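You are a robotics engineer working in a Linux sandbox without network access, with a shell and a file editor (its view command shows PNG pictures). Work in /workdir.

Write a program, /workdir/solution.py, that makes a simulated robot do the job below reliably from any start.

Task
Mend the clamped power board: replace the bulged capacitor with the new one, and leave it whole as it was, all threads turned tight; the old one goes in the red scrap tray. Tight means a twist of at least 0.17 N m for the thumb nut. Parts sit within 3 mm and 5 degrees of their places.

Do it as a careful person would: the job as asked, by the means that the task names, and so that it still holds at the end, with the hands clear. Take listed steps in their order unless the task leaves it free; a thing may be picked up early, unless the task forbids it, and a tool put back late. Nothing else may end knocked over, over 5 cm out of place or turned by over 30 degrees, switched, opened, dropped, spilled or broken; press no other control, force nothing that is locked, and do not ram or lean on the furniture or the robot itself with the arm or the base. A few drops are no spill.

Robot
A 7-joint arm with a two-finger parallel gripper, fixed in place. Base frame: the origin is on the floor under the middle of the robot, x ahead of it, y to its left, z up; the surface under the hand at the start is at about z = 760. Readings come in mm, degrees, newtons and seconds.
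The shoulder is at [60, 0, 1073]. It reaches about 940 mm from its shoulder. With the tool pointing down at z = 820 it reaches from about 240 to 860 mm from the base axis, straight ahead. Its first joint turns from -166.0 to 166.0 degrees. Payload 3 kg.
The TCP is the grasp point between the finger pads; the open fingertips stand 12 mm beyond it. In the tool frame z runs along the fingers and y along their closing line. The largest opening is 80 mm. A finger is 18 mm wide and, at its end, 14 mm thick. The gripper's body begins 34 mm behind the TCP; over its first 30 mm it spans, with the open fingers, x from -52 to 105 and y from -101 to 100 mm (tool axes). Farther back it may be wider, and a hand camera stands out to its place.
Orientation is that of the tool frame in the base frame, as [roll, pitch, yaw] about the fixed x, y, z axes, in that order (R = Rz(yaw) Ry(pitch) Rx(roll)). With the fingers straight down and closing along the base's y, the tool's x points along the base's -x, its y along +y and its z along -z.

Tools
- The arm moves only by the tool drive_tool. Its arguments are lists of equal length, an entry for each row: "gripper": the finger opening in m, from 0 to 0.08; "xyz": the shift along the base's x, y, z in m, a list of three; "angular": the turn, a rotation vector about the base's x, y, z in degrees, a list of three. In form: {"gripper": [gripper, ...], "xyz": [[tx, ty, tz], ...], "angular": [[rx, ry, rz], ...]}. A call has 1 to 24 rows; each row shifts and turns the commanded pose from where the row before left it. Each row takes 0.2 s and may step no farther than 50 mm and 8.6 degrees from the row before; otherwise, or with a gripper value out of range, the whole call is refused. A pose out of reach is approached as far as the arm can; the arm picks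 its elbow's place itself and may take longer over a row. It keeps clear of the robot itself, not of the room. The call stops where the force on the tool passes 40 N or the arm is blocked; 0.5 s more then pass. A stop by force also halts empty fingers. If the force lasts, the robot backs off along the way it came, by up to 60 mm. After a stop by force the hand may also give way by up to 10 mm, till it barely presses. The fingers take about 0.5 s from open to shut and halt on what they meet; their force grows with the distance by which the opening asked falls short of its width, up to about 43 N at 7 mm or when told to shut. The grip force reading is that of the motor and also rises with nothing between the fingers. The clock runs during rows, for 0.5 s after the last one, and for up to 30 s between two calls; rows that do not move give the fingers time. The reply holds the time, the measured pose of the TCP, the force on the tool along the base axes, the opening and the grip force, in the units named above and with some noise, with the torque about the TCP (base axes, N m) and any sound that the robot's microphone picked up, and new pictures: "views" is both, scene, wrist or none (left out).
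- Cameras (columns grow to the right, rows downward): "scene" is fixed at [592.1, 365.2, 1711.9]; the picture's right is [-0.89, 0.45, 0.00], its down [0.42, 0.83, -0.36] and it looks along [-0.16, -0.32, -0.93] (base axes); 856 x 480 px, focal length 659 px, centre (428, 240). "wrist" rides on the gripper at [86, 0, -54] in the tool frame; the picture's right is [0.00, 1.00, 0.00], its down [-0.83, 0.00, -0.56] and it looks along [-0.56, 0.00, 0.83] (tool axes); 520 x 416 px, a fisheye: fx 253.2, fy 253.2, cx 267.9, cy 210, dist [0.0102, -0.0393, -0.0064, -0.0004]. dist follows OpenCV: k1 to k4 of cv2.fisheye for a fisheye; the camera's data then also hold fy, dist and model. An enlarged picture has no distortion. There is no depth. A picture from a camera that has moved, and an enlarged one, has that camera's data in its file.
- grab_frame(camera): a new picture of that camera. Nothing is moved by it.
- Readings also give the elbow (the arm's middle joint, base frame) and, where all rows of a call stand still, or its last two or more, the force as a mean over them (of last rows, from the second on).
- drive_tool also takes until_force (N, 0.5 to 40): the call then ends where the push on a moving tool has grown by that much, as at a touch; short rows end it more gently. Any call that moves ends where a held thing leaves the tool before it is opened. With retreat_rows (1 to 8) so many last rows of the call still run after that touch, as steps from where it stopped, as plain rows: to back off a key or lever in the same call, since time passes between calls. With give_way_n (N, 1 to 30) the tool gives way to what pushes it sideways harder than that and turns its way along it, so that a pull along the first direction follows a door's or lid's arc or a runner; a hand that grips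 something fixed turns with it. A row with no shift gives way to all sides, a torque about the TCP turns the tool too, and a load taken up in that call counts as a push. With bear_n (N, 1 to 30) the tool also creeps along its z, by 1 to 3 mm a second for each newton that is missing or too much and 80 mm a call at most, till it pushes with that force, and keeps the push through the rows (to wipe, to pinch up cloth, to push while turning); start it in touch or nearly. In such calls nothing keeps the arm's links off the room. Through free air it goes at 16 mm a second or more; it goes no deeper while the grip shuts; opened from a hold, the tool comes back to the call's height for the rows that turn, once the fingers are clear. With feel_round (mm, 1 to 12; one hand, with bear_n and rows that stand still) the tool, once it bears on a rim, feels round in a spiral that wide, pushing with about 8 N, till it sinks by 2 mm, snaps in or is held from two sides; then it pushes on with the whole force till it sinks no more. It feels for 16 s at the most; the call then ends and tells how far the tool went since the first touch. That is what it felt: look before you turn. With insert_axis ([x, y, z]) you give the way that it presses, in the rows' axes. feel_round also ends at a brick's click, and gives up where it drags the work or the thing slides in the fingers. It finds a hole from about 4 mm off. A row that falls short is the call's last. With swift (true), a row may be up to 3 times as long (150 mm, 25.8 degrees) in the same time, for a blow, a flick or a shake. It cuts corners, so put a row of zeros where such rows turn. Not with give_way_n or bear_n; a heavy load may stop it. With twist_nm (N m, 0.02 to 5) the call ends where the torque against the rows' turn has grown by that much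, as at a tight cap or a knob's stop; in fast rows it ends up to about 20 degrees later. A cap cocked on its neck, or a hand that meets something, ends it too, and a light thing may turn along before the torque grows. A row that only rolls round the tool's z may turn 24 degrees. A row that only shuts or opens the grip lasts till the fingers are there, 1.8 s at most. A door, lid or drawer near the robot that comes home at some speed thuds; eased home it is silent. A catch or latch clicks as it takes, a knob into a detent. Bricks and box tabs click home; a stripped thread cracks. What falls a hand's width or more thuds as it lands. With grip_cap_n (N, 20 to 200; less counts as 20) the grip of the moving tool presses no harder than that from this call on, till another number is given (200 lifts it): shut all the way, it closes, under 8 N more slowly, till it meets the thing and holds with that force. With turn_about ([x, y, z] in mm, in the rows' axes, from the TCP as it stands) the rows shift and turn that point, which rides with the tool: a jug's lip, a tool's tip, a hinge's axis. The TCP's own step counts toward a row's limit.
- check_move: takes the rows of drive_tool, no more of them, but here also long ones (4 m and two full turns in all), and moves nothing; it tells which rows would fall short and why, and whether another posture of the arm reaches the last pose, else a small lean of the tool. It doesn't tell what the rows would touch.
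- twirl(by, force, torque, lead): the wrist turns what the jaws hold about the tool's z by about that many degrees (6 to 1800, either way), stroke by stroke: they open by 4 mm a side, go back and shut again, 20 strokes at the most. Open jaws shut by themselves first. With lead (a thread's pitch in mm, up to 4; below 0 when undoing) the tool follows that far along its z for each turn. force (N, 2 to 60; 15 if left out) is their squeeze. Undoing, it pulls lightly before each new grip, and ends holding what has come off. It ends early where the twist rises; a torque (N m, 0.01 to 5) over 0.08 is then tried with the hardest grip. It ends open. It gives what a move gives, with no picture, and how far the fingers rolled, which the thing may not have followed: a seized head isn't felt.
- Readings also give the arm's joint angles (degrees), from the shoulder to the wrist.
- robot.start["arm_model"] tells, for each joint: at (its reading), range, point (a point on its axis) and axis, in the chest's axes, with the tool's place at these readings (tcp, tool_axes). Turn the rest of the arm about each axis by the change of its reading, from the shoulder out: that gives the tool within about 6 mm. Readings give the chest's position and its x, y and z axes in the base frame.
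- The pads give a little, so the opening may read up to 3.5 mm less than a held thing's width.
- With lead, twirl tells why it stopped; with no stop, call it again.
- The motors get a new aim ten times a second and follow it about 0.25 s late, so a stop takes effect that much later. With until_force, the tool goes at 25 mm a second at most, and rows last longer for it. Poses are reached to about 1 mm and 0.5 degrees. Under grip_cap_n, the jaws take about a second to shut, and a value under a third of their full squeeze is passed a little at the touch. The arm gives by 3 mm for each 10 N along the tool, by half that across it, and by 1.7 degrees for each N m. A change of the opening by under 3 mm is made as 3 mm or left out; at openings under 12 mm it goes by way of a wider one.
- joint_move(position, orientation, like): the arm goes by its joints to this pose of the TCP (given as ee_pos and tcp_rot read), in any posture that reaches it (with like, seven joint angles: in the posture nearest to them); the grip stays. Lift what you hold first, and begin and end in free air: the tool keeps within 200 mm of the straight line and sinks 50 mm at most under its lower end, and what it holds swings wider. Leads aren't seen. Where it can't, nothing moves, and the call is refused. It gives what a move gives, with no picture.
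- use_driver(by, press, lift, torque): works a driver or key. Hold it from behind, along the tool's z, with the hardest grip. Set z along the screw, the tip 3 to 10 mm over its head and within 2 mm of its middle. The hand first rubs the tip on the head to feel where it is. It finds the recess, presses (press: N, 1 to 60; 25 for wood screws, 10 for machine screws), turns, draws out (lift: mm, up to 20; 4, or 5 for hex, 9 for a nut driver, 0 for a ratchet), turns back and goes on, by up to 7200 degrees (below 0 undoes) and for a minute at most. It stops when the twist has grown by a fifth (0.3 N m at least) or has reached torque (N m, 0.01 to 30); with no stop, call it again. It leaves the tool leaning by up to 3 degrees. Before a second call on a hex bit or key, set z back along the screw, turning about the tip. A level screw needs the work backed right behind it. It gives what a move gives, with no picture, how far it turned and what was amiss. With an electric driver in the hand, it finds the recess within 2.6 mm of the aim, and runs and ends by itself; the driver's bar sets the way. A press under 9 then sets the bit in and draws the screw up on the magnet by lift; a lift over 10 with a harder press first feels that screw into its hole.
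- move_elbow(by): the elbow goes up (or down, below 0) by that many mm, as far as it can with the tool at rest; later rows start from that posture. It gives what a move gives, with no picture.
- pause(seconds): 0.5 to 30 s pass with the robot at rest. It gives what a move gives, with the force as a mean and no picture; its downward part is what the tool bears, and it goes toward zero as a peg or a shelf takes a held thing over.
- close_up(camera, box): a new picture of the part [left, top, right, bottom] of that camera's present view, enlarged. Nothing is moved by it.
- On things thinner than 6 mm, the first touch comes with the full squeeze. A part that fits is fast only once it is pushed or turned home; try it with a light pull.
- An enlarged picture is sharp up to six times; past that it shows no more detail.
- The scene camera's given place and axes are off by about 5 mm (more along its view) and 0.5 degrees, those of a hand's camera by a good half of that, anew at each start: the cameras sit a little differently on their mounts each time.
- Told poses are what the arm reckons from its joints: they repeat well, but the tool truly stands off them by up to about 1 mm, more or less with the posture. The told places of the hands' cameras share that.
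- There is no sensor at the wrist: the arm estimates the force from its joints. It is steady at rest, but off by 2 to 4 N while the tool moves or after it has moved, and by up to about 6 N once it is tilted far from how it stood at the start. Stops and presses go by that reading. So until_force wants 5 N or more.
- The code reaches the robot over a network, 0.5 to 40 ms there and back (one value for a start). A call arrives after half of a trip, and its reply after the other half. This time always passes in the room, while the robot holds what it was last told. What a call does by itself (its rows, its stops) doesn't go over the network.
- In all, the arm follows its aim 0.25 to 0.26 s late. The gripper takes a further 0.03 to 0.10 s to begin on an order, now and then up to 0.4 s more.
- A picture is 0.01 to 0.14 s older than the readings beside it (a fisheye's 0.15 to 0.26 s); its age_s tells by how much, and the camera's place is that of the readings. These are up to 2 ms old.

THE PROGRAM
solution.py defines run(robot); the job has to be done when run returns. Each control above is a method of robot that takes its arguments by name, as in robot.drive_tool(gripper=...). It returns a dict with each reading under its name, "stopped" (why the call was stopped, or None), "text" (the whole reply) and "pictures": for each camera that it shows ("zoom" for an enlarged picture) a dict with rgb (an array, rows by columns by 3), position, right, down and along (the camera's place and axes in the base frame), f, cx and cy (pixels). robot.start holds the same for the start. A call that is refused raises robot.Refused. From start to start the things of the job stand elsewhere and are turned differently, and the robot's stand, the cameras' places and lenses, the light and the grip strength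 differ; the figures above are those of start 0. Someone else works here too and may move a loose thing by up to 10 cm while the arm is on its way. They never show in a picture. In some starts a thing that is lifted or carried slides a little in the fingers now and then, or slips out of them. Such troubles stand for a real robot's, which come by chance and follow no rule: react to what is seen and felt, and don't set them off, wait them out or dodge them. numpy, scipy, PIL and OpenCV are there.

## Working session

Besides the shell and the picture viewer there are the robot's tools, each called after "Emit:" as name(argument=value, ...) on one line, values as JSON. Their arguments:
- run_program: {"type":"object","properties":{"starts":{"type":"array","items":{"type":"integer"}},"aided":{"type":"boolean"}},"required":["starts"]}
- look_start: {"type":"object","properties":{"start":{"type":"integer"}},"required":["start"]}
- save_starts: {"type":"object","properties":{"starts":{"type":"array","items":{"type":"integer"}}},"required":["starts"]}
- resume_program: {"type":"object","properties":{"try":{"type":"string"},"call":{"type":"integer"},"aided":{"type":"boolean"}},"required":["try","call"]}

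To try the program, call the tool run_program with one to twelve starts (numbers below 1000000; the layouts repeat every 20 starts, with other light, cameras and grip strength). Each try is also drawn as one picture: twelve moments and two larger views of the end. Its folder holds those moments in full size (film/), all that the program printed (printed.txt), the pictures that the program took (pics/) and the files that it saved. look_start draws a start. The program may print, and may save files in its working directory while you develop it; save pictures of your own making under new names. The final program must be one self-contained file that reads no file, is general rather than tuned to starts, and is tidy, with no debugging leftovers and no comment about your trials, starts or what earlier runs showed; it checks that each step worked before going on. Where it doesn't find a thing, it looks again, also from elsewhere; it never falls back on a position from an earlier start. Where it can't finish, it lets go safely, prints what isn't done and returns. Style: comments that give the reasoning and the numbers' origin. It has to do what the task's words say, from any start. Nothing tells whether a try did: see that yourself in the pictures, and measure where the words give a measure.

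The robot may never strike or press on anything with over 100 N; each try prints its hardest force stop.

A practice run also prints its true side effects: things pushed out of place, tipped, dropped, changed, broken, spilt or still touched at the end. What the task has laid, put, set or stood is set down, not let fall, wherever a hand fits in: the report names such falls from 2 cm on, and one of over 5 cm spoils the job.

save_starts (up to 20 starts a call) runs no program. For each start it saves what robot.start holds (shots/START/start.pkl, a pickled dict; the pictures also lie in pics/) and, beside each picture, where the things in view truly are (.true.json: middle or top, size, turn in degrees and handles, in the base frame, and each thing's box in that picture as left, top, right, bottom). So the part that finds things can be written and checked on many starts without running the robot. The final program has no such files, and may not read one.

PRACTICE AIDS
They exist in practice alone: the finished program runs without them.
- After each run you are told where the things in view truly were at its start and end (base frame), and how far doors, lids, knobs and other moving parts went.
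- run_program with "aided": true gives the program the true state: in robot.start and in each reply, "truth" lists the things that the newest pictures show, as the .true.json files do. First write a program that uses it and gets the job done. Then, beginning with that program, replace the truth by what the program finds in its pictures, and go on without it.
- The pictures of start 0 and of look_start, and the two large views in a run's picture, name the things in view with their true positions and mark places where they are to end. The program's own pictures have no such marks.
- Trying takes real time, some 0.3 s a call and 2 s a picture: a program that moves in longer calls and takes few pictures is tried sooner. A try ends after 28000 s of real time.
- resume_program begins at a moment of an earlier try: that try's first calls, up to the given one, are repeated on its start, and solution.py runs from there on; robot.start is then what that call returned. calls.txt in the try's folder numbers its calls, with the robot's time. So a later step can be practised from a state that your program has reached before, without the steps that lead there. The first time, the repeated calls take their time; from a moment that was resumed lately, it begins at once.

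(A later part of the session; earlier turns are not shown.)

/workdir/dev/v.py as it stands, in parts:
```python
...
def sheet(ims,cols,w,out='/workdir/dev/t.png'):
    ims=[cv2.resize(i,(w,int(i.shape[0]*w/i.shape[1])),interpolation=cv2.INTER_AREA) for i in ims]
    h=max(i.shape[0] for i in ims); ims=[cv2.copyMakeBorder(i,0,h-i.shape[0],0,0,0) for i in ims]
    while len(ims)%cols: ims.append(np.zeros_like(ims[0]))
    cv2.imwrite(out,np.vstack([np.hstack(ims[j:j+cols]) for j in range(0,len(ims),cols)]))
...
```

```bash
cd /workdir && cat dev/harness.py dev/x_drop.py dev/sum.sh dev/lg.sh dev/elb.py dev/ed.py; ls runs | tail -30
```

```text
# ======== DEV HARNESS ========
import pickle as _pk, traceback as _tb, sys as _sys, os as _os, time as _time, glob as _glob
np.set_printoptions(suppress=True, precision=2, linewidth=220)
_log = open('log.txt', 'w'); _st = dict(n=0, job=None, truth={}, hook=None, calls=0, now={})
def L(*a): print(*a, file=_log, flush=True)
_skip = ('_who','call','drive','__init__','run','_run0','<lambda>','<module>','<listcomp>','fitinit','<genexpr>','work_on','_work','_best','best_of','_measure','picture_of','_wrap')
def _who():
    names = [f.name for f in _tb.extract_stack()[::-1] if f.filename == _who.__code__.co_filename and f.name not in _skip]
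    return '<'.join(names)[:46]
def _rel(P):
    j = _st['job']
    return j.bench.board.inverse() * P if j and j.bench.board else P
def _ps(P, flip=False):
    P = _rel(P); R = P.R @ (OVER if flip else np.eye(3))
    if not flip and P.tilt > 40: return '(%.1f %.1f %.1f|tilt %.0f z->%.1f x->%.1f)' % (*P.p, P.tilt, bearing(R[:, 2]), bearing(R[:, 0]))
    h = heading_of(Pose(R=R @ OVER)); r = Rotation.from_matrix(turned('z', -h) @ R).as_rotvec(degrees=True)
    return '(%.1f %.1f %.1f|%.1f r%.1f p%.1f)' % (*P.p, h, r[0], r[1])
def _tr(t):
    c = t.get('centre') or t.get('top'); P = _rel(upright(c, t.get('yaw', 0)))
    return '%s(%.0f %.0f %.0f|%.0f t%s)' % (t['name'][:14], *P.p, P.yaw, t.get('tilt'))
def _elbow(m, r):
    T = Pose(); pts = []
    for a, p, ax, q in zip(m['at'], m['point'], m['axis'], r['joint angles']):
        p = np.array(p); pts.append(T(p)); R = Rotation.from_rotvec(np.array(ax) * (q - a), degrees=True).as_matrix(); T = T * Pose(p - R @ p, R)
    c = np.array(r['chest position']); pts = [p + c for p in pts]
    sh, w, e = pts[1], pts[5], np.array(r['elbow']); j = _st['job']; gap = 0
    if j and j.bench.board:
        x0, x1, y0, y1, top = FIXTURES[-1]; gap = Solid(j.bench.board, (x0, y0, 0), (x1, y1, top)).gaps(np.linspace(e, w, 20)).min()
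    return 'E%+.0f g%.0f' % ((e - sh) @ unit(np.cross(UP, w - sh)), gap)
class _Spy:
    def __init__(s, r): s.r = r; s.start = r.start; s.Refused = r.Refused
    def __getattr__(s, name):
        f = getattr(s.r, name)
        def call(**k):
            if _st['hook'] and name == 'drive_tool':
                r = _st['hook'](s, k)
                if r is not None: return r
            _st['n'] += 1; n = _st['n']
            try: r = f(**k)
            except s.Refused as e: L(n, '!!! REFUSED', name, _who(), e); raise
            if name in ('grab_frame', 'close_up'):
                pic = list(r['pictures'].values())[0]; pic['n'] = n; a = _st['job'].arm; b = _st['job'].bench.board
                ok, enc = cv2.imencode('.png', pic['rgb'][:, :, ::-1])
                _pk.dump(dict(pic={**pic, 'rgb': enc}, p=a.pose.p, R=a.pose.R, err=a.mount_error, who=_who(), board=(b.p, b.R) if b else None, truth=r.get('truth')), open('v%04d.pkl' % n, 'wb'))
                L(n, name, _who())
            elif name == 'check_move':
                if 'every row' not in r['text']: L(n, 'CHECK', _who(), r['text'][:230].replace('\n', ' '))
            elif 'ee_pos' in r:
                ex = {x: r[x] for x in r if x in ('heard', 'fingers rolled')}
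                L(n, 't%.0f' % r['time'], _who(), _ps(Pose(r['ee_pos'], turned('xyz', r['tcp_rot'])), True), 'F', r['wrist_force'], 'w', r['width'], r['gripper_force'], 'q7', r['joint angles'][-1] if name != 'twirl' else r['joint angles'], _elbow(s.start['arm_model'], r), ex or '', (r['stopped'] or '')[:110])
            for t in r.get('truth', []):
                if any(w in t['name'] for w in ('nut', 'bar', 'capac', 'tray')):
                    key = (t['name'], tuple(t.get('centre', ())), t.get('yaw'), t.get('tilt'))
                    if key not in _st['truth']: _st['truth'][key] = 1; L('      TRUTH', _tr(t))
            return r
        return call
def _show(s, tag=''):
    if not s.outlines: L('      FIT none'); return s
    h = _st['job'].arm.pose * Pose(R=OVER); q = h.inverse() * s.pose
    L('      FIT', tag, s.shape.__name__, [o.view.data.get('n') for o in s.outlines], _ps(s.pose), 'd', s.pose.p - s.guess.p, 'hand', q.p, '%.2f' % s.share, {str(k): round(float(v), 2) for k, v in sorted(s.shares.items())})
    for o in s.outlines:
        im = np.ascontiguousarray(o.view.data['rgb'][:, :, ::-1])
        for p in Outline(o.view, s.shape, s.pose).pixels: cv2.circle(im, (int((p[0] - .5) * 16), int((p[1] - .5) * 16)), 14, (0, 255, 0), -1, cv2.LINE_AA, 4)
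        cv2.imwrite('f%04d.jpg' % o.view.data.get('n', 0), im)
    return s
_fit0 = Fit.__init__
def fitinit(s, views, shape, guess, *a, **k):
    s.shape, s.guess = shape, guess; _fit0(s, views, shape, guess, *a, **k)
Fit.__init__ = fitinit
_best0 = best_of
def _best(fits):
    f = _best0(fits)
    return f if _tb.extract_stack()[-2].name == 'shaken' else _show(f)
best_of = _best
_m0 = Worker.measure
def _measure(s, *a, **k): return _show(_m0(s, *a, **k))
Worker.measure = _measure
def _note(cls, name, text):
    f = getattr(cls, name)
    def _wrap(s, *a, **k):
        t = _time.process_time(); r = f(s, *a, **k); L('    >>', name, text(s, r, *a), 'cpu %.1f' % (_time.process_time() - t)); return r
    setattr(cls, name, _wrap)
_note(Worker, 'find', lambda s, r, p: p.name + ' ' + _ps(p.pose) + ' mid ' + str(_rel(p.pose)(p.middle)))
_note(Worker, 'recognise', lambda s, r, p, at: '%s at %s -> %s' % (p.name, _ps(at), r and _ps(r)))
_note(Worker, 'take', lambda s, r, p: '%s %s w%s tool %s %s' % (p.name, p.hold.use, p.hold.width, p.hold.tool.p, Rotation.from_matrix(p.hold.tool.R @ OVER).as_rotvec(degrees=True)))
_note(Worker, 'check_hold', lambda s, r, p: 'off nominal %.1f mm %.1f deg' % p.in_hand.gap_to(p.hold.tool.inverse()))
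_note(Worker, 'tip_over', lambda s, r, p: r)
_note(Worker, 'park', lambda s, r, p: p.name + _ps(p.pose))
_rep0 = Worker.__init__
def _repinit(s, r): _st['job'] = s; _rep0(s, r)
Worker.__init__ = _repinit
_tr0 = Trouble.__init__
def _trinit(s, *a): L('!!! TROUBLE', *a); Exception.__init__(s, *a)
Trouble.__init__ = _trinit
def _save(j, name):
    _pk.dump(dict(bench=j.bench, overviews=[(p, v.data, v.told.inverse() * v.camera) for p, v in j.overviews], err=j.arm.mount_error, opening=j.arm.opening, n=_st['n']), open(name, 'wb'))
_fw0 = find_wood
def find_wood(view, board):
    plan, wood = _fw0(view, board); im = plan.rgb[::-1, :, ::-1].copy(); im2 = im.copy(); im2[~wood[::-1]] = (255, 0, 255)
    cv2.imwrite('wood.png', np.hstack([im, im2]).astype(np.uint8)); return plan, wood
_w0 = Repair.work_on
def _work(s, part, *a):
    L('==== STEP', part.name, a[1].__name__, 'after call', _st['n'])
    return _w0(s, part, *a)
Repair.work_on = _work
_run0 = run
def run(robot):
    try: _run0(_Spy(robot))
    finally:
        j = _st['job']; b = j.bench; L('mount', j.arm.mount_error, 'board', b.board and (b.board.p, b.board.yaw), 'spot', b.bar.spot and _ps(b.bar.spot), 'cpu', _time.process_time())

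# ---- practice only: lets go of the held part in mid-carry to exercise the recovery
import zlib as _zl
_dr = dict(rng=None, part=None, left=None, seen=set(), n=0)
_P = {'thumb nut': 0.3, 'bar': 0.3, 'bulged capacitor': 0.3, 'new capacitor': 0.5}
_MAX = 3
def _hook(spy, k):
    j = _st['job']; part = j.arm.held
    if _dr['rng'] is None: _dr['rng'] = np.random.default_rng(_zl.crc32(spy.start['pictures']['scene']['rgb'].tobytes()))
    rng = _dr['rng']
    if part is not _dr['part']:
        _dr['part'], _dr['left'] = part, None
        key = (id(part), _st.get('step'))
        if part and key not in _dr['seen']:
            _dr['seen'].add(key)
            u, d = rng.random(), rng.uniform(15, 260)
            if u < _P[part.name] and _dr['n'] < _MAX: _dr['left'] = d
    if part is None or _dr['left'] is None: return None
    cum = np.cumsum(np.linalg.norm(k['xyz'], axis=1) * 1000)
    if cum[-1] < _dr['left']: _dr['left'] -= cum[-1]; return None
    i = int(np.searchsorted(cum, _dr['left'])); _dr['left'] = None; _dr['n'] += 1
    n = min(i + 1, 20, len(cum)); g = (part.hold.width + 4) / 1000; z = [[0.0, 0.0, 0.0]]
    spy.r.drive_tool(gripper=[0.0] * (n - 1) + [g] * 3, xyz=k['xyz'][:n] + z * 2, angular=k['angular'][:n] + z * 2, views='none')
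    r = spy.r.drive_tool(gripper=[0.0] * 3, xyz=z * 3, angular=z * 3, views='none'); _st['n'] += 2
    L('INJECT drop', part.name, _ps(Pose(r['ee_pos'], turned('xyz', r['tcp_rot'])), True), 'w', r['width'])
    return r
_st['hook'] = _hook
_w1 = Repair.work_on
def _work(s, part, *a):
    _st['step'] = _st.get('step', 0) + 1
    return _w1(s, part, *a)
Repair.work_on = _work
#!/bin/bash
# sum.sh run-prefix : troubles and recognitions per try
for r in /workdir/runs/$1*; do echo "== $(basename $r) $(tail -1 $r/printed.txt | cut -c1-100) $(tail -1 $r/log.txt | grep -o 'spot.*')"; grep -n "TROUBLE\|REFUSED\|>> recognise\|>> tip_over True\|passed its limit\|INJECT${2:+\\|$2}" $r/log.txt | cut -c1-${W:-170} | head -${N:-14}; done
#!/bin/bash
# lg.sh rundir pattern count [nth]
f=$(ls -d /workdir/runs/$1* | head -1)/log.txt
n=$(grep -n -- "$2" $f | sed -n "${4:-1}p" | cut -d: -f1)
sed -n "$n,+$3p" $f | grep -v ' close_up \| grab_frame \| steady<' | grep -v "${X:-zzzz}" | sed 's/stopped in row/row/; s/the force on the tool changed by as much as was asked.*/touch/; s/<travel//; s/go<settle/settle/; s/shift<feel_to/feel/' | cut -c1-${W:-210}
import re,sys,glob
for f in sorted(glob.glob('/workdir/runs/%s*/log.txt'%sys.argv[1])):
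    last=None; out=[]; gmin=(999,0); emax=0
    for l in open(f):
        m=re.match(r'(\d+) t\d+ (\S+) \((\S+) (\S+) (\S+)\|(\S+) .* q7 (.*) E(\S+) g(\S+)',l)
        if not m: continue
        e,g=float(m[8]),float(m[9])
        if g>0: gmin=min(gmin,(g,int(m[1])))
        emax=max(emax,abs(e))
        if last is None or abs(e-last)>35 or (0<g<70): out.append('%s %s (%.0f %.0f %.0f|%.0f) q7 %s E%+.0f g%.0f'%(m[1],m[2].split('<')[0]+'<'+m[2].split('<')[-1],*map(float,m.groups()[2:6]),m[7].split(',')[-1].strip(' ]'),e,g)); last=e
    print(f.split('/')[-2],'min gap',gmin,'max side',emax)
    if len(sys.argv)>2: print('\n'.join(out[:int(sys.argv[2])]))
def sub(f, a, b):
    f='/workdir/src/'+f
    import glob; f=glob.glob(f+'*')[0]
    s=open(f).read(); assert s.count(a)==1,(f,a[:60],s.count(a)); open(f,'w').write(s.replace(a,b))
def between(f, a, b, new):
    import glob; f=glob.glob('/workdir/src/'+f+'*')[0]
    s=open(f).read(); assert s.count(a)==1,(f,a,s.count(a)); i=s.index(a); j=s.index(b,i) if b else len(s)
    open(f,'w').write(s[:i]+new+s[j:])
034_start6
034_start8
035_start100
035_start101
035_start102
035_start103
035_start104
035_start105
035_start107
035_start109
036_start10
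036_start12
036_start13
036_start15
037_start12
037_start16
037_start17
037_start18
037_start19
037_start20
038_start17
039_start17
040_start17
040_start19
040_start20
041_start20
042_start20
043_start17
044_start17
045_start17
```

```bash
cd /workdir && python dev/elb.py 04 && N=20 dev/sum.sh 040 && N=20 dev/sum.sh 037_start19 && cat dev/x_exp.py | head -40
```

```text
040_start17 min gap (999, 0) max side 178.0
040_start19 min gap (206.0, 189) max side 259.0
040_start20 min gap (111.0, 205) max side 278.0
041_start20 min gap (999, 0) max side 0
042_start20 min gap (999, 0) max side 0
043_start17 min gap (999, 0) max side 0
044_start17 min gap (999, 0) max side 0
045_start17 min gap (999, 0) max side 0
== 040_start17 Stopped: it found no way there; nothing moved. Not done: take off the first nut; take off the second spot None cpu 2.490763102
8:2 !!! REFUSED joint_move unwind<find_board<survey it found no way there; nothing moved
== 040_start19 The board is mended. spot (160.0 -100.0 8.0|0.0 r0.0 p0.0) cpu 79.767395316
257:    >> recognise bulged capacitor at (-225.8 22.6 41.1|-0.5 r0.0 p0.0) -> (-223.9 -21.2 14.7|tilt 90 z->-90.0 x->82.9) cpu 11.9
342:!!! TROUBLE the bar slipped out of the fingers
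354:    >> recognise bar at (220.7 -103.9 8.1|-0.2 r0.0 p0.0) -> (220.3 -104.1 7.4|-0.1 r0.0 p-0.2) cpu 15.1
== 040_start20 The board is mended. spot (180.0 -95.0 8.0|0.0 r0.0 p0.0) cpu 138.288071254
223:    >> recognise bulged capacitor at (-225.4 22.3 40.9|-0.0 r0.0 p0.0) -> (-222.8 17.1 15.7|tilt 90 z->90.1 x->29.5) cpu 10.9
321:!!! TROUBLE the bar slipped out of the fingers
333:    >> recognise bar at (179.1 -93.7 7.9|0.1 r0.0 p0.0) -> (178.5 -85.5 6.3|tilt 90 z->-89.8 x->0.2) cpu 13.0
343:    >> tip_over True cpu 0.4
355:    >> recognise bar at (178.5 -81.5 7.9|0.2 r0.0 p0.0) -> (179.2 -94.3 6.5|tilt 90 z->-89.7 x->0.3) cpu 13.9
367:    >> tip_over True cpu 0.5
379:    >> recognise bar at (179.2 -90.3 7.9|0.3 r0.0 p0.0) -> (180.2 -97.3 6.2|tilt 90 z->-89.9 x->0.1) cpu 13.9
389:    >> tip_over True cpu 0.5
401:    >> recognise bar at (180.2 -93.3 7.9|0.1 r0.0 p0.0) -> (181.3 -106.2 6.3|tilt 90 z->-90.1 x->-0.1) cpu 15.0
411:    >> tip_over True cpu 0.6
423:    >> recognise bar at (181.3 -102.2 7.9|-0.1 r0.0 p0.0) -> (181.9 -98.8 7.6|-1.6 r0.0 p0.1) cpu 17.0
== 037_start19 Stopped: the hand can't get there. Not done: fit the new capacitor; put the bar back; tighten the fi spot (160.0 -95.0 8.0|0.0 r0.0 p0.0) cpu 95.160268098
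126:INJECT drop thumb nut (-99.5 -99.1 111.9|45.1 r-0.4 p-0.0) w 0.0
127:!!! TROUBLE the thumb nut slipped out of the fingers
139:    >> recognise thumb nut at (-99.5 -99.1 14.1|45.1 r0.0 p0.0) -> (-98.5 -99.2 13.0|90.0 r-0.1 p-0.1) cpu 6.9
154:INJECT drop bar (145.7 -95.1 114.6|-0.2 r0.2 p-0.1) w 0.0
155:!!! TROUBLE the bar slipped out of the fingers
167:    >> recognise bar at (140.2 -95.1 8.1|-0.2 r0.0 p0.0) -> (124.6 -85.1 6.9|-0.4 r-0.0 p-0.1) cpu 9.4
215:    >> recognise bulged capacitor at (-224.7 22.0 41.1|-0.1 r0.0 p0.0) -> (-227.1 -19.3 13.6|tilt 93 z->-89.7 x->89.0) cpu 9.5
250:!!! TROUBLE the new capacitor slipped out of the fingers
262:    >> recognise new capacitor at (-0.2 0.7 71.1|-0.1 r0.0 p0.0) -> None cpu 10.9
278:    >> recognise new capacitor at (2.0 -20.0 71.1|90.0 r0.0 p0.0) -> (-3.1 -47.4 41.4|tilt 90 z->-92.6 x->8.2) cpu 15.3
336:!!! TROUBLE a pose was out of reach
343:!!! TROUBLE the hand can't get there
350:!!! TROUBLE the hand can't get there
357:!!! TROUBLE the hand can't get there
364:!!! TROUBLE the hand can't get there
371:!!! TROUBLE the hand can't get there
378:!!! TROUBLE the hand can't get there

def run(robot):
    a = Arm(robot); m = robot.start["arm_model"]; _st['job'] = type('J', (), dict(bench=Bench())); board = _st['job'].bench.board = upright((220, 560, 760), 0)
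    b0 = bearing(a.pose.p - a.first_axis); h0 = heading_of(a.pose); r0 = np.hypot(*(a.pose.p - a.first_axis)[:2]); z0 = a.pose.p[2]
    def at(r, b, z): return hand_at(a.first_axis + polar(r, b, z), h0 + b - b0)
    import re
    for r, z in product((380, 430, 520, 620), (900, 1000, 1114, 1250, 1400)):
        P = [at(r, b0, z)] + [at(r, b0 - k, z) for k in (10, 20, 30, 45, 60)]
        t = robot.check_move(**a.rows([a.pose, *P]))['text']
        print(r, z, re.sub('would fall short: |; another posture.*|the arm would meet the robot.s ', '', t)[:90].replace('\n', ' '))
```

```bash
cd /workdir && W=190 dev/lg.sh 040_start20 "the bar slipped" 105 | cut -c1-200
```

```text
!!! TROUBLE the bar slipped out of the fingers
258 t673 shift<view_from<face<recognise<find (174.3 -93.8 111.8|-179.6 r-0.0 p0.2) F [0.9, -2.2, 0.1] w 60.2 0.1 q7 -3.7 E+197 g263  
259 t676 go<view_from<face<recognise<find (179.9 -93.9 112.1|-89.7 r-0.1 p-0.1) F [-0.6, 0.0, 0.5] w 60.2 0.0 q7 -87.3 E+151 g273  
263 t686 go<view_from<recognise<find (175.9 -82.3 111.6|-9.7 r-0.1 p0.2) F [-1.3, -1.5, 0.0] w 60.2 0.1 q7 -158.7 E+108 g275  
267 t692 go<view_from<recognise<find (175.2 -82.3 112.1|160.0 r0.1 p-0.1) F [1.1, -0.6, 0.3] w 60.2 0.1 q7 16.9 E+203 g252  
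      FIT  bar_shape [261, 265, 269] (178.5 -85.5 6.3|tilt 90 z->-89.8 x->0.2) d [ 2.24 -1.35 -0.96] hand [  -4.41    1.63 -106.03] 1.00 {'end': 1.0, 'side': 0.99}
    >> recognise bar at (179.1 -93.7 7.9|0.1 r0.0 p0.0) -> (178.5 -85.5 6.3|tilt 90 z->-89.8 x->0.2) cpu 13.0
    >> find bar (178.5 -85.5 6.8|tilt 90 z->-89.8 x->0.2) mid [178.52 -81.48   6.77] cpu 13.0
271 t703 go<tip_over<fetch<lay_bar (179.4 -90.7 111.7|-89.5 r0.1 p-0.1) F [0.4, -1.1, 2.5] w 0.0 29.7 q7 -87.5 E+153 g270  
272 t708 feel<tip_over<fetch<lay_bar (179.6 -89.9 33.8|-89.7 r0.1 p-0.1) F [1.0, 0.0, 1.2] w 0.0 29.3 q7 -91.9 E+156 g253  
273 t709 settle<tip_over<fetch<lay_bar (178.7 -90.3 33.0|-89.7 r0.1 p-0.1) F [0.6, 0.8, 1.4] w 0.0 29.4 q7 -92.0 E+156 g253  
274 t711 feel<tip_over<fetch<lay_bar (178.2 -90.5 26.1|-89.7 r0.1 p-0.1) F [0.2, -0.8, -0.1] w 0.0 29.4 q7 -92.5 E+156 g253  row 6: touch
275 t713 tip_over<fetch<lay_bar (178.5 -99.1 25.6|-89.7 r0.2 p0.2) F [4.0, 1.0, 6.6] w 0.0 29.4 q7 -93.9 E+156 g260  
      TRUTH hold-down bar(178 -90 6|0 t89)
276 t714 shift<tip_over<fetch<lay_bar (177.6 -99.9 52.5|-89.7 r0.1 p-0.1) F [0.1, 1.1, -0.4] w 0.0 29.7 q7 -92.2 E+157 g262  
      TRUTH hold-down bar(178 -91 6|0 t90)
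    >> tip_over True cpu 0.4
278 t715 shift<view_from<face<recognise<find (178.0 -100.4 112.2|-89.8 r0.1 p0.1) F [0.3, -1.4, 0.4] w 60.2 0.1 q7 -88.8 E+156 g278  
279 t716 go<view_from<face<recognise<find (178.8 -81.6 111.8|-89.8 r0.1 p-0.1) F [-1.0, -1.7, 0.9] w 60.2 0.1 q7 -86.7 E+156 g262  
283 t725 go<view_from<recognise<find (179.2 -90.9 111.8|-9.8 r-0.2 p0.2) F [1.7, -1.0, 0.2] w 60.2 0.1 q7 -159.5 E+109 g281  
287 t732 go<view_from<recognise<find (179.3 -90.5 112.2|160.1 r-0.1 p-0.1) F [1.1, -0.2, 1.9] w 60.2 0.0 q7 15.6 E+205 g260  
      FIT  bar_shape [281, 285, 289] (179.2 -94.3 6.5|tilt 90 z->-89.7 x->0.3) d [ 0.45 -0.01 -0.48] hand [  -1.25    4.   -105.84] 1.00 {'end': 1.0, 'side': 0.99}
    >> recognise bar at (178.5 -81.5 7.9|0.2 r0.0 p0.0) -> (179.2 -94.3 6.5|tilt 90 z->-89.7 x->0.3) cpu 13.9
    >> find bar (179.2 -94.3 6.5|tilt 90 z->-89.7 x->0.3) mid [179.19 -90.32   6.51] cpu 13.9
291 t745 go<tip_over<fetch<lay_bar (177.8 -99.7 112.1|-89.7 r0.1 p-0.3) F [0.0, -1.2, 1.5] w 0.0 29.8 q7 -88.0 E+154 g276  
292 t749 feel<tip_over<fetch<lay_bar (178.7 -99.9 32.1|-89.8 r0.1 p-0.3) F [-0.3, -0.2, 0.9] w 0.0 29.3 q7 -92.9 E+157 g261  
293 t750 settle<tip_over<fetch<lay_bar (177.7 -99.2 33.1|-89.8 r0.2 p0.4) F [0.9, -1.2, 1.0] w 0.0 29.4 q7 -93.5 E+156 g261  
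294 t752 settle<tip_over<fetch<lay_bar (179.9 -99.2 32.8|-89.8 r-0.2 p0.1) F [0.0, -0.2, 0.7] w 0.0 29.3 q7 -93.2 E+156 g261  
295 t753 settle<tip_over<fetch<lay_bar (179.3 -99.9 32.8|-89.3 r0.1 p-0.3) F [0.1, 0.0, -0.2] w 0.0 29.4 q7 -93.4 E+156 g260  
296 t755 feel<tip_over<fetch<lay_bar (178.9 -99.4 25.8|-89.3 r0.1 p-0.3) F [2.4, -0.9, 0.6] w 0.0 29.5 q7 -93.8 E+157 g260  row 5: touch
297 t757 tip_over<fetch<lay_bar (179.5 -108.6 26.3|-89.3 r0.2 p-0.1) F [0.3, 0.7, 6.8] w 0.0 29.3 q7 -95.1 E+157 g267  
      TRUTH hold-down bar(180 -97 7|0 t69)
298 t758 shift<tip_over<fetch<lay_bar (178.6 -109.5 53.1|-89.3 r0.1 p-0.3) F [0.7, -0.2, -0.2] w 0.0 29.3 q7 -93.4 E+158 g270  
      TRUTH hold-down bar(180 -94 6|0 t90)
    >> tip_over True cpu 0.5
300 t759 shift<view_from<face<recognise<find (178.8 -108.6 111.8|-89.4 r0.0 p-0.3) F [0.2, -0.1, -0.1] w 60.2 0.0 q7 -89.8 E+157 g284  
301 t760 go<view_from<face<recognise<find (179.5 -91.5 112.0|-89.9 r-0.3 p-0.0) F [1.7, -0.4, -1.5] w 60.2 0.1 q7 -87.7 E+156 g271  
305 t769 go<view_from<recognise<find (179.6 -94.5 112.2|-9.7 r0.3 p-0.2) F [0.4, -0.4, 0.3] w 60.2 0.1 q7 -160.5 E+109 g286  
309 t776 go<view_from<recognise<find (179.5 -94.0 112.2|160.1 r0.0 p0.0) F [0.5, -2.0, 1.4] w 60.2 0.0 q7 15.4 E+205 g263  
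      FIT  bar_shape [303, 307, 311] (180.2 -97.3 6.2|tilt 90 z->-89.9 x->0.1) d [ 0.75 -0.07 -0.61] hand [  -1.55    2.83 -106.09] 1.00 {'end': 1.0, 'side': 0.99}
    >> recognise bar at (179.2 -90.3 7.9|0.3 r0.0 p0.0) -> (180.2 -97.3 6.2|tilt 90 z->-89.9 x->0.1) cpu 13.9
    >> find bar (180.2 -89.3 6.5|tilt 90 z->90.1 x->0.1) mid [180.22 -93.26   6.54] cpu 13.9
313 t788 go<tip_over<fetch<lay_bar (179.7 -102.7 112.2|-89.9 r0.1 p0.2) F [2.0, -1.1, -1.0] w 0.0 29.3 q7 -88.7 E+153 g280  
314 t793 feel<tip_over<fetch<lay_bar (179.9 -102.3 32.2|-90.2 r0.1 p0.2) F [1.7, -2.0, 0.6] w 0.0 29.6 q7 -93.4 E+157 g263  
315 t794 settle<tip_over<fetch<lay_bar (179.9 -102.3 32.3|-89.7 r-0.3 p-0.1) F [1.0, -0.6, 0.6] w 0.0 29.3 q7 -93.5 E+157 g263  
316 t796 feel<tip_over<fetch<lay_bar (179.7 -101.6 25.8|-89.7 r-0.3 p-0.1) F [-0.3, -0.5, 2.2] w 0.0 29.4 q7 -93.9 E+156 g261  row 6: touch
317 t798 tip_over<fetch<lay_bar (180.5 -109.8 25.7|-89.6 r-0.3 p0.1) F [1.2, 1.1, 7.6] w 0.0 29.5 q7 -95.2 E+156 g269  
      TRUTH hold-down bar(180 -102 6|0 t89)
318 t799 shift<tip_over<fetch<lay_bar (179.8 -111.9 53.0|-89.7 r-0.3 p-0.1) F [0.2, -0.5, -0.9] w 0.0 29.6 q7 -93.6 E+158 g272  
      TRUTH hold-down bar(180 -103 6|0 t90)
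    >> tip_over True cpu 0.5
320 t800 shift<view_from<face<recognise<find (180.0 -110.9 112.4|-89.7 r-0.3 p-0.0) F [1.5, -0.4, -1.1] w 59.8 0.2 q7 -89.9 E+157 g287  
321 t801 go<view_from<face<recognise<find (180.1 -93.3 111.2|-89.7 r-0.0 p-0.5) F [1.3, -0.4, -0.2] w 59.8 0.0 q7 -87.8 E+157 g270  
325 t811 go<view_from<recognise<find (179.9 -103.8 112.8|-9.7 r0.4 p0.3) F [-0.1, -1.1, -1.3] w 59.8 0.0 q7 -161.3 E+107 g293  
329 t818 go<view_from<recognise<find (180.4 -103.1 112.9|160.5 r-0.2 p0.2) F [0.4, -1.2, 0.0] w 59.8 0.1 q7 13.7 E+208 g270  
      FIT  bar_shape [323, 327, 331] (181.3 -106.2 6.3|tilt 90 z->-90.1 x->-0.1) d [ 0.85 -0.2  -0.65] hand [  -1.42    2.91 -106.58] 1.00 {'end': 1.0, 'side': 0.99}
    >> recognise bar at (180.2 -93.3 7.9|0.1 r0.0 p0.0) -> (181.3 -106.2 6.3|tilt 90 z->-90.1 x->-0.1) cpu 15.0
    >> find bar (181.3 -98.2 6.5|tilt 90 z->89.9 x->-0.1) mid [ 181.3  -102.25    6.55] cpu 15.0
333 t831 go<tip_over<fetch<lay_bar (180.7 -92.2 110.9|-90.1 r0.0 p-0.1) F [-1.5, -0.5, -0.8] w 0.0 26.4 q7 -87.5 E+156 g271  
334 t835 feel<tip_over<fetch<lay_bar (181.7 -92.8 33.4|-90.4 r-0.0 p-0.1) F [-0.5, -0.7, 1.2] w 0.0 26.2 q7 -91.9 E+158 g255  
335 t837 settle<tip_over<fetch<lay_bar (180.9 -93.1 33.2|-89.9 r-0.0 p-0.1) F [0.1, -1.3, 0.1] w 0.0 25.7 q7 -92.5 E+158 g255  
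336 t838 settle<tip_over<fetch<lay_bar (180.7 -93.2 32.0|-90.4 r-0.0 p-0.1) F [1.1, -0.3, -0.5] w 0.0 25.8 q7 -92.1 E+159 g256  
337 t839 settle<tip_over<fetch<lay_bar (181.8 -93.7 33.7|-89.9 r0.0 p-0.1) F [1.1, -0.5, -0.6] w 0.0 26.8 q7 -92.5 E+158 g255  
338 t841 feel<tip_over<fetch<lay_bar (181.8 -93.4 25.6|-89.9 r0.0 p-0.1) F [1.2, -1.2, 0.7] w 0.0 25.7 q7 -92.9 E+157 g254  row 6: touch
339 t843 tip_over<fetch<lay_bar (182.1 -83.7 23.2|-89.9 r0.0 p-0.1) F [-0.9, -0.9, 1.2] w 0.0 25.8 q7 -91.9 E+157 g247  
340 t845 shift<tip_over<fetch<lay_bar (181.3 -83.4 52.4|-89.8 r0.0 p-0.1) F [0.7, -1.1, -1.6] w 0.0 26.2 q7 -90.4 E+158 g249  
    >> tip_over True cpu 0.6
342 t846 shift<view_from<face<recognise<find (181.7 -83.4 112.5|-89.8 r0.0 p-0.1) F [0.8, -1.0, -1.1] w 60.2 0.0 q7 -87.2 E+157 g263  
343 t847 go<view_from<face<recognise<find (181.5 -102.3 112.2|-90.3 r-0.3 p0.4) F [0.4, -0.6, 0.3] w 60.2 0.0 q7 -89.1 E+157 g279  
347 t857 go<view_from<recognise<find (181.4 -99.7 111.3|-10.0 r0.3 p-0.3) F [1.4, -0.2, 0.3] w 60.2 0.1 q7 -160.9 E+110 g288  
351 t864 go<view_from<recognise<find (181.2 -99.2 111.5|159.5 r-0.1 p0.4) F [1.0, -1.6, 0.3] w 60.2 0.1 q7 15.0 E+208 g265  
      FIT  bar_shape [345, 349, 353] (181.9 -98.8 7.6|-1.6 r0.0 p0.1) d [ 0.69  0.1  -0.79] hand [  -0.     -0.44 -103.98] 0.98 {'end': 1.0, 'hole': 0.96, 'side': 1.0}
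    >> recognise bar at (181.3 -102.2 7.9|-0.1 r0.0 p0.0) -> (181.9 -98.8 7.6|-1.6 r0.0 p0.1) cpu 17.0
    >> find bar (181.9 -98.8 8.1|-1.6 r0.0 p0.1) mid [181.87 -98.76   4.07] cpu 17.0
    >> tip_over False cpu 0.0
355 t877 go<take<fetch<lay_bar (177.2 -98.2 112.0|178.3 r-0.1 p-0.4) F [2.1, -0.1, -0.4] w 40.1 0.1 q7 -2.8 E+200 g267  
```

```bash
cd /workdir && ls dev; grep -l "grab_frame" dev/x_*.py; tail -1 runs/040_start20/log.txt; sed -n '268,272p' runs/040_start20/calls.txt | cut -c1-200; cat dev/v.py | head -30
```

```text
cal013.pkl
ed.py
elb.py
harness.py
lg.sh
lib0.py
meas.py
mk.sh
mont.py
ortho.py
pv.py
shares.py
sol_018.py
sol_034.py
sum.sh
t.png
t.py
t_cover.py
t_rec.py
tab.py
tile.py
v.py
x_drop.py
x_exp.py
x_tip.py
dev/x_tip.py
mount [-2.32  1.47  3.61  0.23  0.12  0.05] board (array([552.71,  98.61, 760.05]), np.float64(-45.109349336634935)) spot (180.0 -95.0 8.0|0.0 r0.0 p0.0) cpu 138.288071254
268 693.0 s drive_tool
269 693.1 s grab_frame
270 699.8 s check_move
271 703.1 s drive_tool
272 707.6 s drive_tool
import pickle, json, glob, os, sys
for f in sorted(glob.glob('/workdir/src/[a-e]_*.py')): exec(compile(open(f).read(),f,'exec'))
np.set_printoptions(suppress=True,precision=2,linewidth=170)
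def LV(n,err=np.zeros(6)):
    d=pickle.load(open(n+'.pkl','rb')); v=View(d['pic'],err); v.tool=Pose(d['p'],d['R']); return v
def draw(view,shape,pose,scale=1,im=None,col=(0,255,0)):
    if im is None: im=cv2.resize(np.ascontiguousarray(view.data['rgb'][:,:,::-1]),None,fx=scale,fy=scale,interpolation=cv2.INTER_CUBIC)
    o=Outline(view,shape,pose)
    for p in o.pixels: cv2.circle(im,(int((p[0]*scale-0.5)*16),int((p[1]*scale-0.5)*16)),16,col,-1,cv2.LINE_AA,4)
    return im
def sheet(ims,cols,w,out='/workdir/dev/t.png'):
    ims=[cv2.resize(i,(w,int(i.shape[0]*w/i.shape[1])),interpolation=cv2.INTER_AREA) for i in ims]
    h=max(i.shape[0] for i in ims); ims=[cv2.copyMakeBorder(i,0,h-i.shape[0],0,0,0) for i in ims]
    while len(ims)%cols: ims.append(np.zeros_like(ims[0]))
    cv2.imwrite(out,np.vstack([np.hstack(ims[j:j+cols]) for j in range(0,len(ims),cols)]))
def LR(run,n):
    f=glob.glob('/workdir/runs/%s*/v%04d.pkl'%(run,n))[0] if isinstance(run,str) and not run.endswith('.pkl') else run
    d=pickle.load(open(f,'rb')); pic=dict(d['pic']); pic['rgb']=cv2.imdecode(pic['rgb'],1)[:,:,::-1].copy()
    v=View(pic,d['err']); v.tool=Pose(d['p'],d['R']); v.who=d['who']; v.board=d['board'] and Pose(*d['board']); return v
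```

```bash
cd /workdir && X="FIT\|TRUTH" W=200 dev/lg.sh 037_start19 "recognise new capacitor at (2.0" 72 | cut -c1-230 | tail -42
```

```text
    >> find new capacitor (-3.1 -47.4 41.4|tilt 90 z->-92.6 x->87.4) mid [ -2.14 -26.93  41.46] cpu 26.9
    >> tip_over False cpu 0.0
245 t678 go<take<fetch<plug_in (-5.1 -55.9 115.0|-92.4 r-0.1 p30.4) F [-0.7, 1.9, 0.9] w 40.3 0.0 q7 15.0  
246 t682 feel<take<fetch<plug_in (-3.2 -56.5 74.6|-92.7 r-0.1 p30.3) F [-1.8, 0.9, 0.3] w 40.3 0.1 q7 37.8  
249 t685 settle<take<fetch<plug_in (-3.6 -54.5 72.7|-92.7 r0.0 p29.6) F [-1.8, 1.7, 1.1] w 34.2 0.1 q7 37.3  
250 t686 settle<take<fetch<plug_in (-3.6 -54.6 72.6|-92.7 r-0.1 p30.3) F [-1.4, 0.9, 0.0] w 34.2 0.2 q7 38.3  
251 t689 feel<take<fetch<plug_in (-4.0 -40.9 48.4|-92.7 r-0.1 p30.3) F [-2.6, 1.7, 0.7] w 34.2 0.0 q7 41.7  
252 t690 grip<lift<take<fetch<plug_in (-3.7 -41.2 48.6|-92.7 r-0.2 p30.3) F [-2.0, 0.3, 0.6] w 23.5 46.8 q7 41.7  
253 t693 shift<lift<take<fetch<plug_in (-4.0 -41.0 70.7|-92.7 r-0.2 p30.3) F [-1.7, 0.9, -0.4] w 23.5 47.2 q7 38.6  
    >> take new capacitor raising w25.0 tool [-6.5   0.   -6.75] [  0. -60.   0.] cpu 1.3
255 t694 shift<park<fetch<plug_in (-3.1 -41.1 120.2|-92.8 r-0.2 p30.4) F [-1.8, 0.2, 0.9] w 23.5 47.4 q7 12.6  
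256 t700 go<park<fetch<plug_in (130.8 -24.3 131.2|25.4 r0.1 p-39.5) F [-1.2, 1.4, 1.5] w 23.5 47.3 q7 -75.3  
257 t702 go<park<fetch<plug_in (169.8 -19.8 135.4|59.8 r-0.1 p-59.9) F [-2.0, 1.3, 1.6] w 23.5 46.2 q7 -87.6  
258 t704 feel<park<fetch<plug_in (170.2 -19.7 95.7|60.0 r-0.2 p-59.8) F [-0.8, 1.1, 0.7] w 23.5 47.4 q7 -105.7  
    >> check_hold off nominal 4.1 mm 0.4 deg cpu 1.4
262 t708 go<lower_into<park<fetch<plug_in (199.3 30.9 65.7|60.0 r-0.2 p-59.8) F [-3.3, 0.3, 0.1] w 23.5 47.1 q7 -106.3  
    >> check_hold off nominal 3.2 mm 0.3 deg cpu 0.1
265 t711 settle<lower_into<park<fetch<plug_in (198.9 30.0 59.2|59.8 r1.1 p-59.0) F [-3.6, 1.0, 8.4] w 23.5 46.9 q7 -106.3  
266 t712 settle<lower_into<park<fetch<plug_in (198.8 30.1 59.0|59.8 r1.2 p-59.0) F [-4.7, 2.1, 13.9] w 23.5 46.9 q7 -106.3  
267 t713 settle<lower_into<park<fetch<plug_in (198.9 29.8 59.3|59.6 r1.1 p-59.2) F [-6.5, 4.8, 22.7] w 23.5 47.1 q7 -109.6  
268 t715 feel<lower_into<park<fetch<plug_in (197.9 29.7 57.5|59.1 r2.1 p-58.6) F [-3.4, 0.8, 1.4] w 23.5 47.1 q7 -109.7  row 3: touch
269 t716 feel<lower_into<park<fetch<plug_in (198.1 29.5 57.1|58.9 r2.3 p-58.4) F [-2.2, 1.0, 2.8] w 23.5 47.2 q7 -109.6  row 2: touch
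270 t717 feel<lower_into<park<fetch<plug_in (198.3 29.3 57.0|59.0 r2.4 p-58.3) F [-3.0, 0.7, 2.4] w 23.5 46.9 q7 -109.6  row 3: touch
271 t718 shift<lower_into<park<fetch<plug_in (198.6 29.6 64.4|59.2 r1.7 p-58.7) F [-2.5, -0.1, 0.9] w 23.5 46.6 q7 -109.4  
272 t719 go<lower_into<park<fetch<plug_in (200.1 30.5 65.5|59.4 r0.3 p-59.6) F [-2.1, 1.5, 0.8] w 23.5 47.3 q7 -109.1  
    >> check_hold off nominal 3.6 mm 4.3 deg cpu 1.6
275 t723 settle<lower_into<park<fetch<plug_in (198.5 31.1 62.4|58.6 r2.5 p-61.9) F [0.5, 0.9, 18.8] w 23.5 47.3 q7 -116.5  
!!! TROUBLE a pose was out of reach
276 CHECK reaches<way_to<park would fall short: row 3, 4, 5 (row 3: joint 6 at its end (1 is at the shoulder); short by 7.0 mm and 5.0 degrees; another posture of the arm reaches the last pose)
277 CHECK reaches<way_to<park would fall short: row 3, 4, 5, 6 (row 3: joint 5, 6 at its end (1 is at the shoulder); short by 7.0 mm and 6.0 degrees; another posture of the arm reaches the last pose)
278 CHECK reaches<way_to<park would fall short: row 3, 4, 5, 6 (row 3: joint 5, 6 at its end (1 is at the shoulder); short by 10.0 mm and 12.0 degrees; another posture of the arm reaches the last pose
279 CHECK reaches<way_to<park would fall short: row 3, 4, 5, 6, 7 (row 3: joint 5, 6 at its end (1 is at the shoulder); short by 9.0 mm and 12.0 degrees; another posture of the arm reaches the last po
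280 CHECK reaches<way_to<park would fall short: row 7, 8, 9, 10 (row 7: the arm is stretched; short by 4.0 mm and 11.0 degrees; no clear posture reaches the last pose from here)
281 CHECK reaches<way_to<park would fall short: row 7, 8, 9, 10 (row 7: the arm is stretched; short by 4.0 mm and 9.0 degrees; no clear posture reaches the last pose from here)
!!! TROUBLE the hand can't get there
282 CHECK reaches<way_to<park would fall short: row 3, 4, 5 (row 3: joint 6 at its end (1 is at the shoulder); short by 7.0 mm and 5.0 degrees; another posture of the arm reaches the last pose)
283 CHECK reaches<way_to<park would fall short: row 3, 4, 5, 6 (row 3: joint 5, 6 at its end (1 is at the shoulder); short by 7.0 mm and 6.0 degrees; another posture of the arm reaches the last pose)
284 CHECK reaches<way_to<park would fall short: row 3, 4, 5, 6 (row 3: joint 5, 6 at its end (1 is at the shoulder); short by 10.0 mm and 12.0 degrees; another posture of the arm reaches the last pose
285 CHECK reaches<way_to<park would fall short: row 3, 4, 5, 6, 7 (row 3: joint 5, 6 at its end (1 is at the shoulder); short by 9.0 mm and 12.0 degrees; another posture of the arm reaches the last po
286 CHECK reaches<way_to<park would fall short: row 7, 8, 9, 10 (row 7: the arm is stretched; short by 4.0 mm and 11.0 degrees; no clear posture reaches the last pose from here)
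287 CHECK reaches<way_to<park would fall short: row 7, 8, 9, 10 (row 7: the arm is stretched; short by 4.0 mm and 9.0 degrees; no clear posture reaches the last pose from here)
!!! TROUBLE the hand can't get there
```

```bash
cd /workdir && W=260 dev/lg.sh 037_start19 "^258 t704" 26 | grep "FIT\|TRUTH"; python - <<'E'
exec(open('dev/v.py').read())
import glob
ims=[cv2.imread(f) for f in sorted(glob.glob('runs/037_start19/f02[67]*.jpg'))]
print(sorted(glob.glob('runs/037_start19/f02[67]*.jpg')), sorted(os.listdir('runs/037_start19/film'))[-3:])
ims+=[cv2.imread('runs/037_start19/film/'+f) for f in sorted(os.listdir('runs/037_start19/film'))[-2:]]
sheet(ims,3,520)
E
cat dev/x_tip.py; python - <<'E'
import pickle
d=pickle.load(open('/workdir/shots/19/start.pkl','rb')); print(d['arm_model'])
E
```

```text
      TRUTH new capacitor(174 -13 80|161 t2)
      FIT  recess_shape [260] (204.1 37.0 16.2|90.0 r0.0 p0.0) d [ 0.09 -0.39  0.1 ] hand [-35.41  -0.62 -97.21] 0.57 {'floor': 0.8, 'rim': 0.48, 'well': 0.56}
      FIT  cap_shape [261] (174.7 -13.3 98.6|60.0 r-0.0 p-0.1) d [-0.81 -0.27  3.35] hand [ 6.51 -0.67 -5.32] 0.84 {'disc': 0.67, 'rim': 1.0}
      FIT  cap_shape [261] (174.7 -13.3 98.6|60.0 r-0.0 p-0.1) d [-0.81 -0.27  3.35] hand [ 6.51 -0.67 -5.32] 0.84 {'disc': 0.67, 'rim': 1.0}
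      TRUTH new capacitor(203 38 50|161 t2)
      FIT  cap_shape [264] (203.7 37.7 69.8|60.0 r-0.1 p-0.1) d [ 0.28 -0.04  1.1 ] hand [ 7.59 -0.57 -4.99] 0.76 {'disc': 1.0, 'rim': 0.52}
      TRUTH new capacitor(202 37 43|161 t2)
      TRUTH new capacitor(202 36 43|161 t2)
      TRUTH new capacitor(201 36 42|161 t2)
      TRUTH new capacitor(201 36 41|161 t2)
      TRUTH new capacitor(202 36 48|161 t2)
['runs/037_start19/f0260.jpg', 'runs/037_start19/f0261.jpg', 'runs/037_start19/f0264.jpg', 'runs/037_start19/f0274.jpg'] ['09_612s.png', '10_718s.png', '11_772s.png']

def run(robot):
    np.set_printoptions(suppress=True, precision=2, linewidth=200)
    a = Arm.__new__(Arm); a.robot, a.reply, a.held, a.opening, a.still = robot, robot.start, None, 0.0, True
    a.first_axis, a.mid_roll = np.array([0, 0, 1073.]), -45.0
    def bar():
        T = robot.grab_frame(camera='wrist').get('truth') or []
        t = [t for t in T if t['name'] == 'hold-down bar'][0]; print('   ', t['centre'], t['yaw'], t['tilt']); return t
    t = bar()
    for lap, side in ((4.0, -1), (3.0, 1), (2.0, -1)):
        c = np.array(t['centre']); way = t['yaw'] + 90 * side
        start = np.array([*c[:2], TABLE + 13 + TIP]) + polar(4 - lap + 9, way, 0)
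        h = min((way, way + 180), key=lambda h: a.turn_to(hand_at(start, h))[1])
        a.go(hand_at(start + UP * 60, h)); a.settle(hand_at(start + UP * 4, h))
        print('try', lap, a.feel_to(start, past=4, force=5), a.pose.p - start, a.reply['wrist_force'])
        a.shift(-UP * 2.0, 1.0); print("press", a.pose.p - start, a.reply["wrist_force"]); t = bar()
        for k in range(4):
            a.shift(polar(2.5, way, -0.2 * k), 1.0); print(a.pose.p - start, a.reply['wrist_force']); t = bar()
        a.shift(UP * 40); t = bar()
        if t['tilt'] < 10 or t['tilt'] > 170: break
{'at': [16.04, -35.75, 0.19, 151.15, 0.12, 64.57, 16.11], 'range': [[-164.0, 164.0], [-99.0, 99.0], [-164.0, 164.0], [6.0, 174.0], [-164.0, 164.0], [-33.0, 179.0], [-209.0, 119.0]], 'point': [[60.0, 0.0, 0.0], [60.0, 0.0, 0.0], [-117.4, -51.0, 256.5], [-53.2, -32.3, 304.7], [314.0, 74.2, 214.5], [314.0, 74.2, 214.5], [398.6, 98.7, 107.5]], 'axis': [[0.0, 0.0, 1.0], [-0.2764, 0.961, 0.0], [-0.5615, -0.1615, 0.8116], [-0.2789, 0.9603, -0.0019], [0.8677, 0.2512, -0.429], [-0.278, 0.9606, 0.0001], [0.0004, 0.0002, -1.0]], 'slides': [False, False, False, False, False, False, False], 'tcp': [398.6, 98.7, 7.5], 'tool_axes': [[-1.0, -0.0005, -0.0004], [-0.0005, 1.0, 0.0002], [0.0004, 0.0002, -1.0]]}
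```

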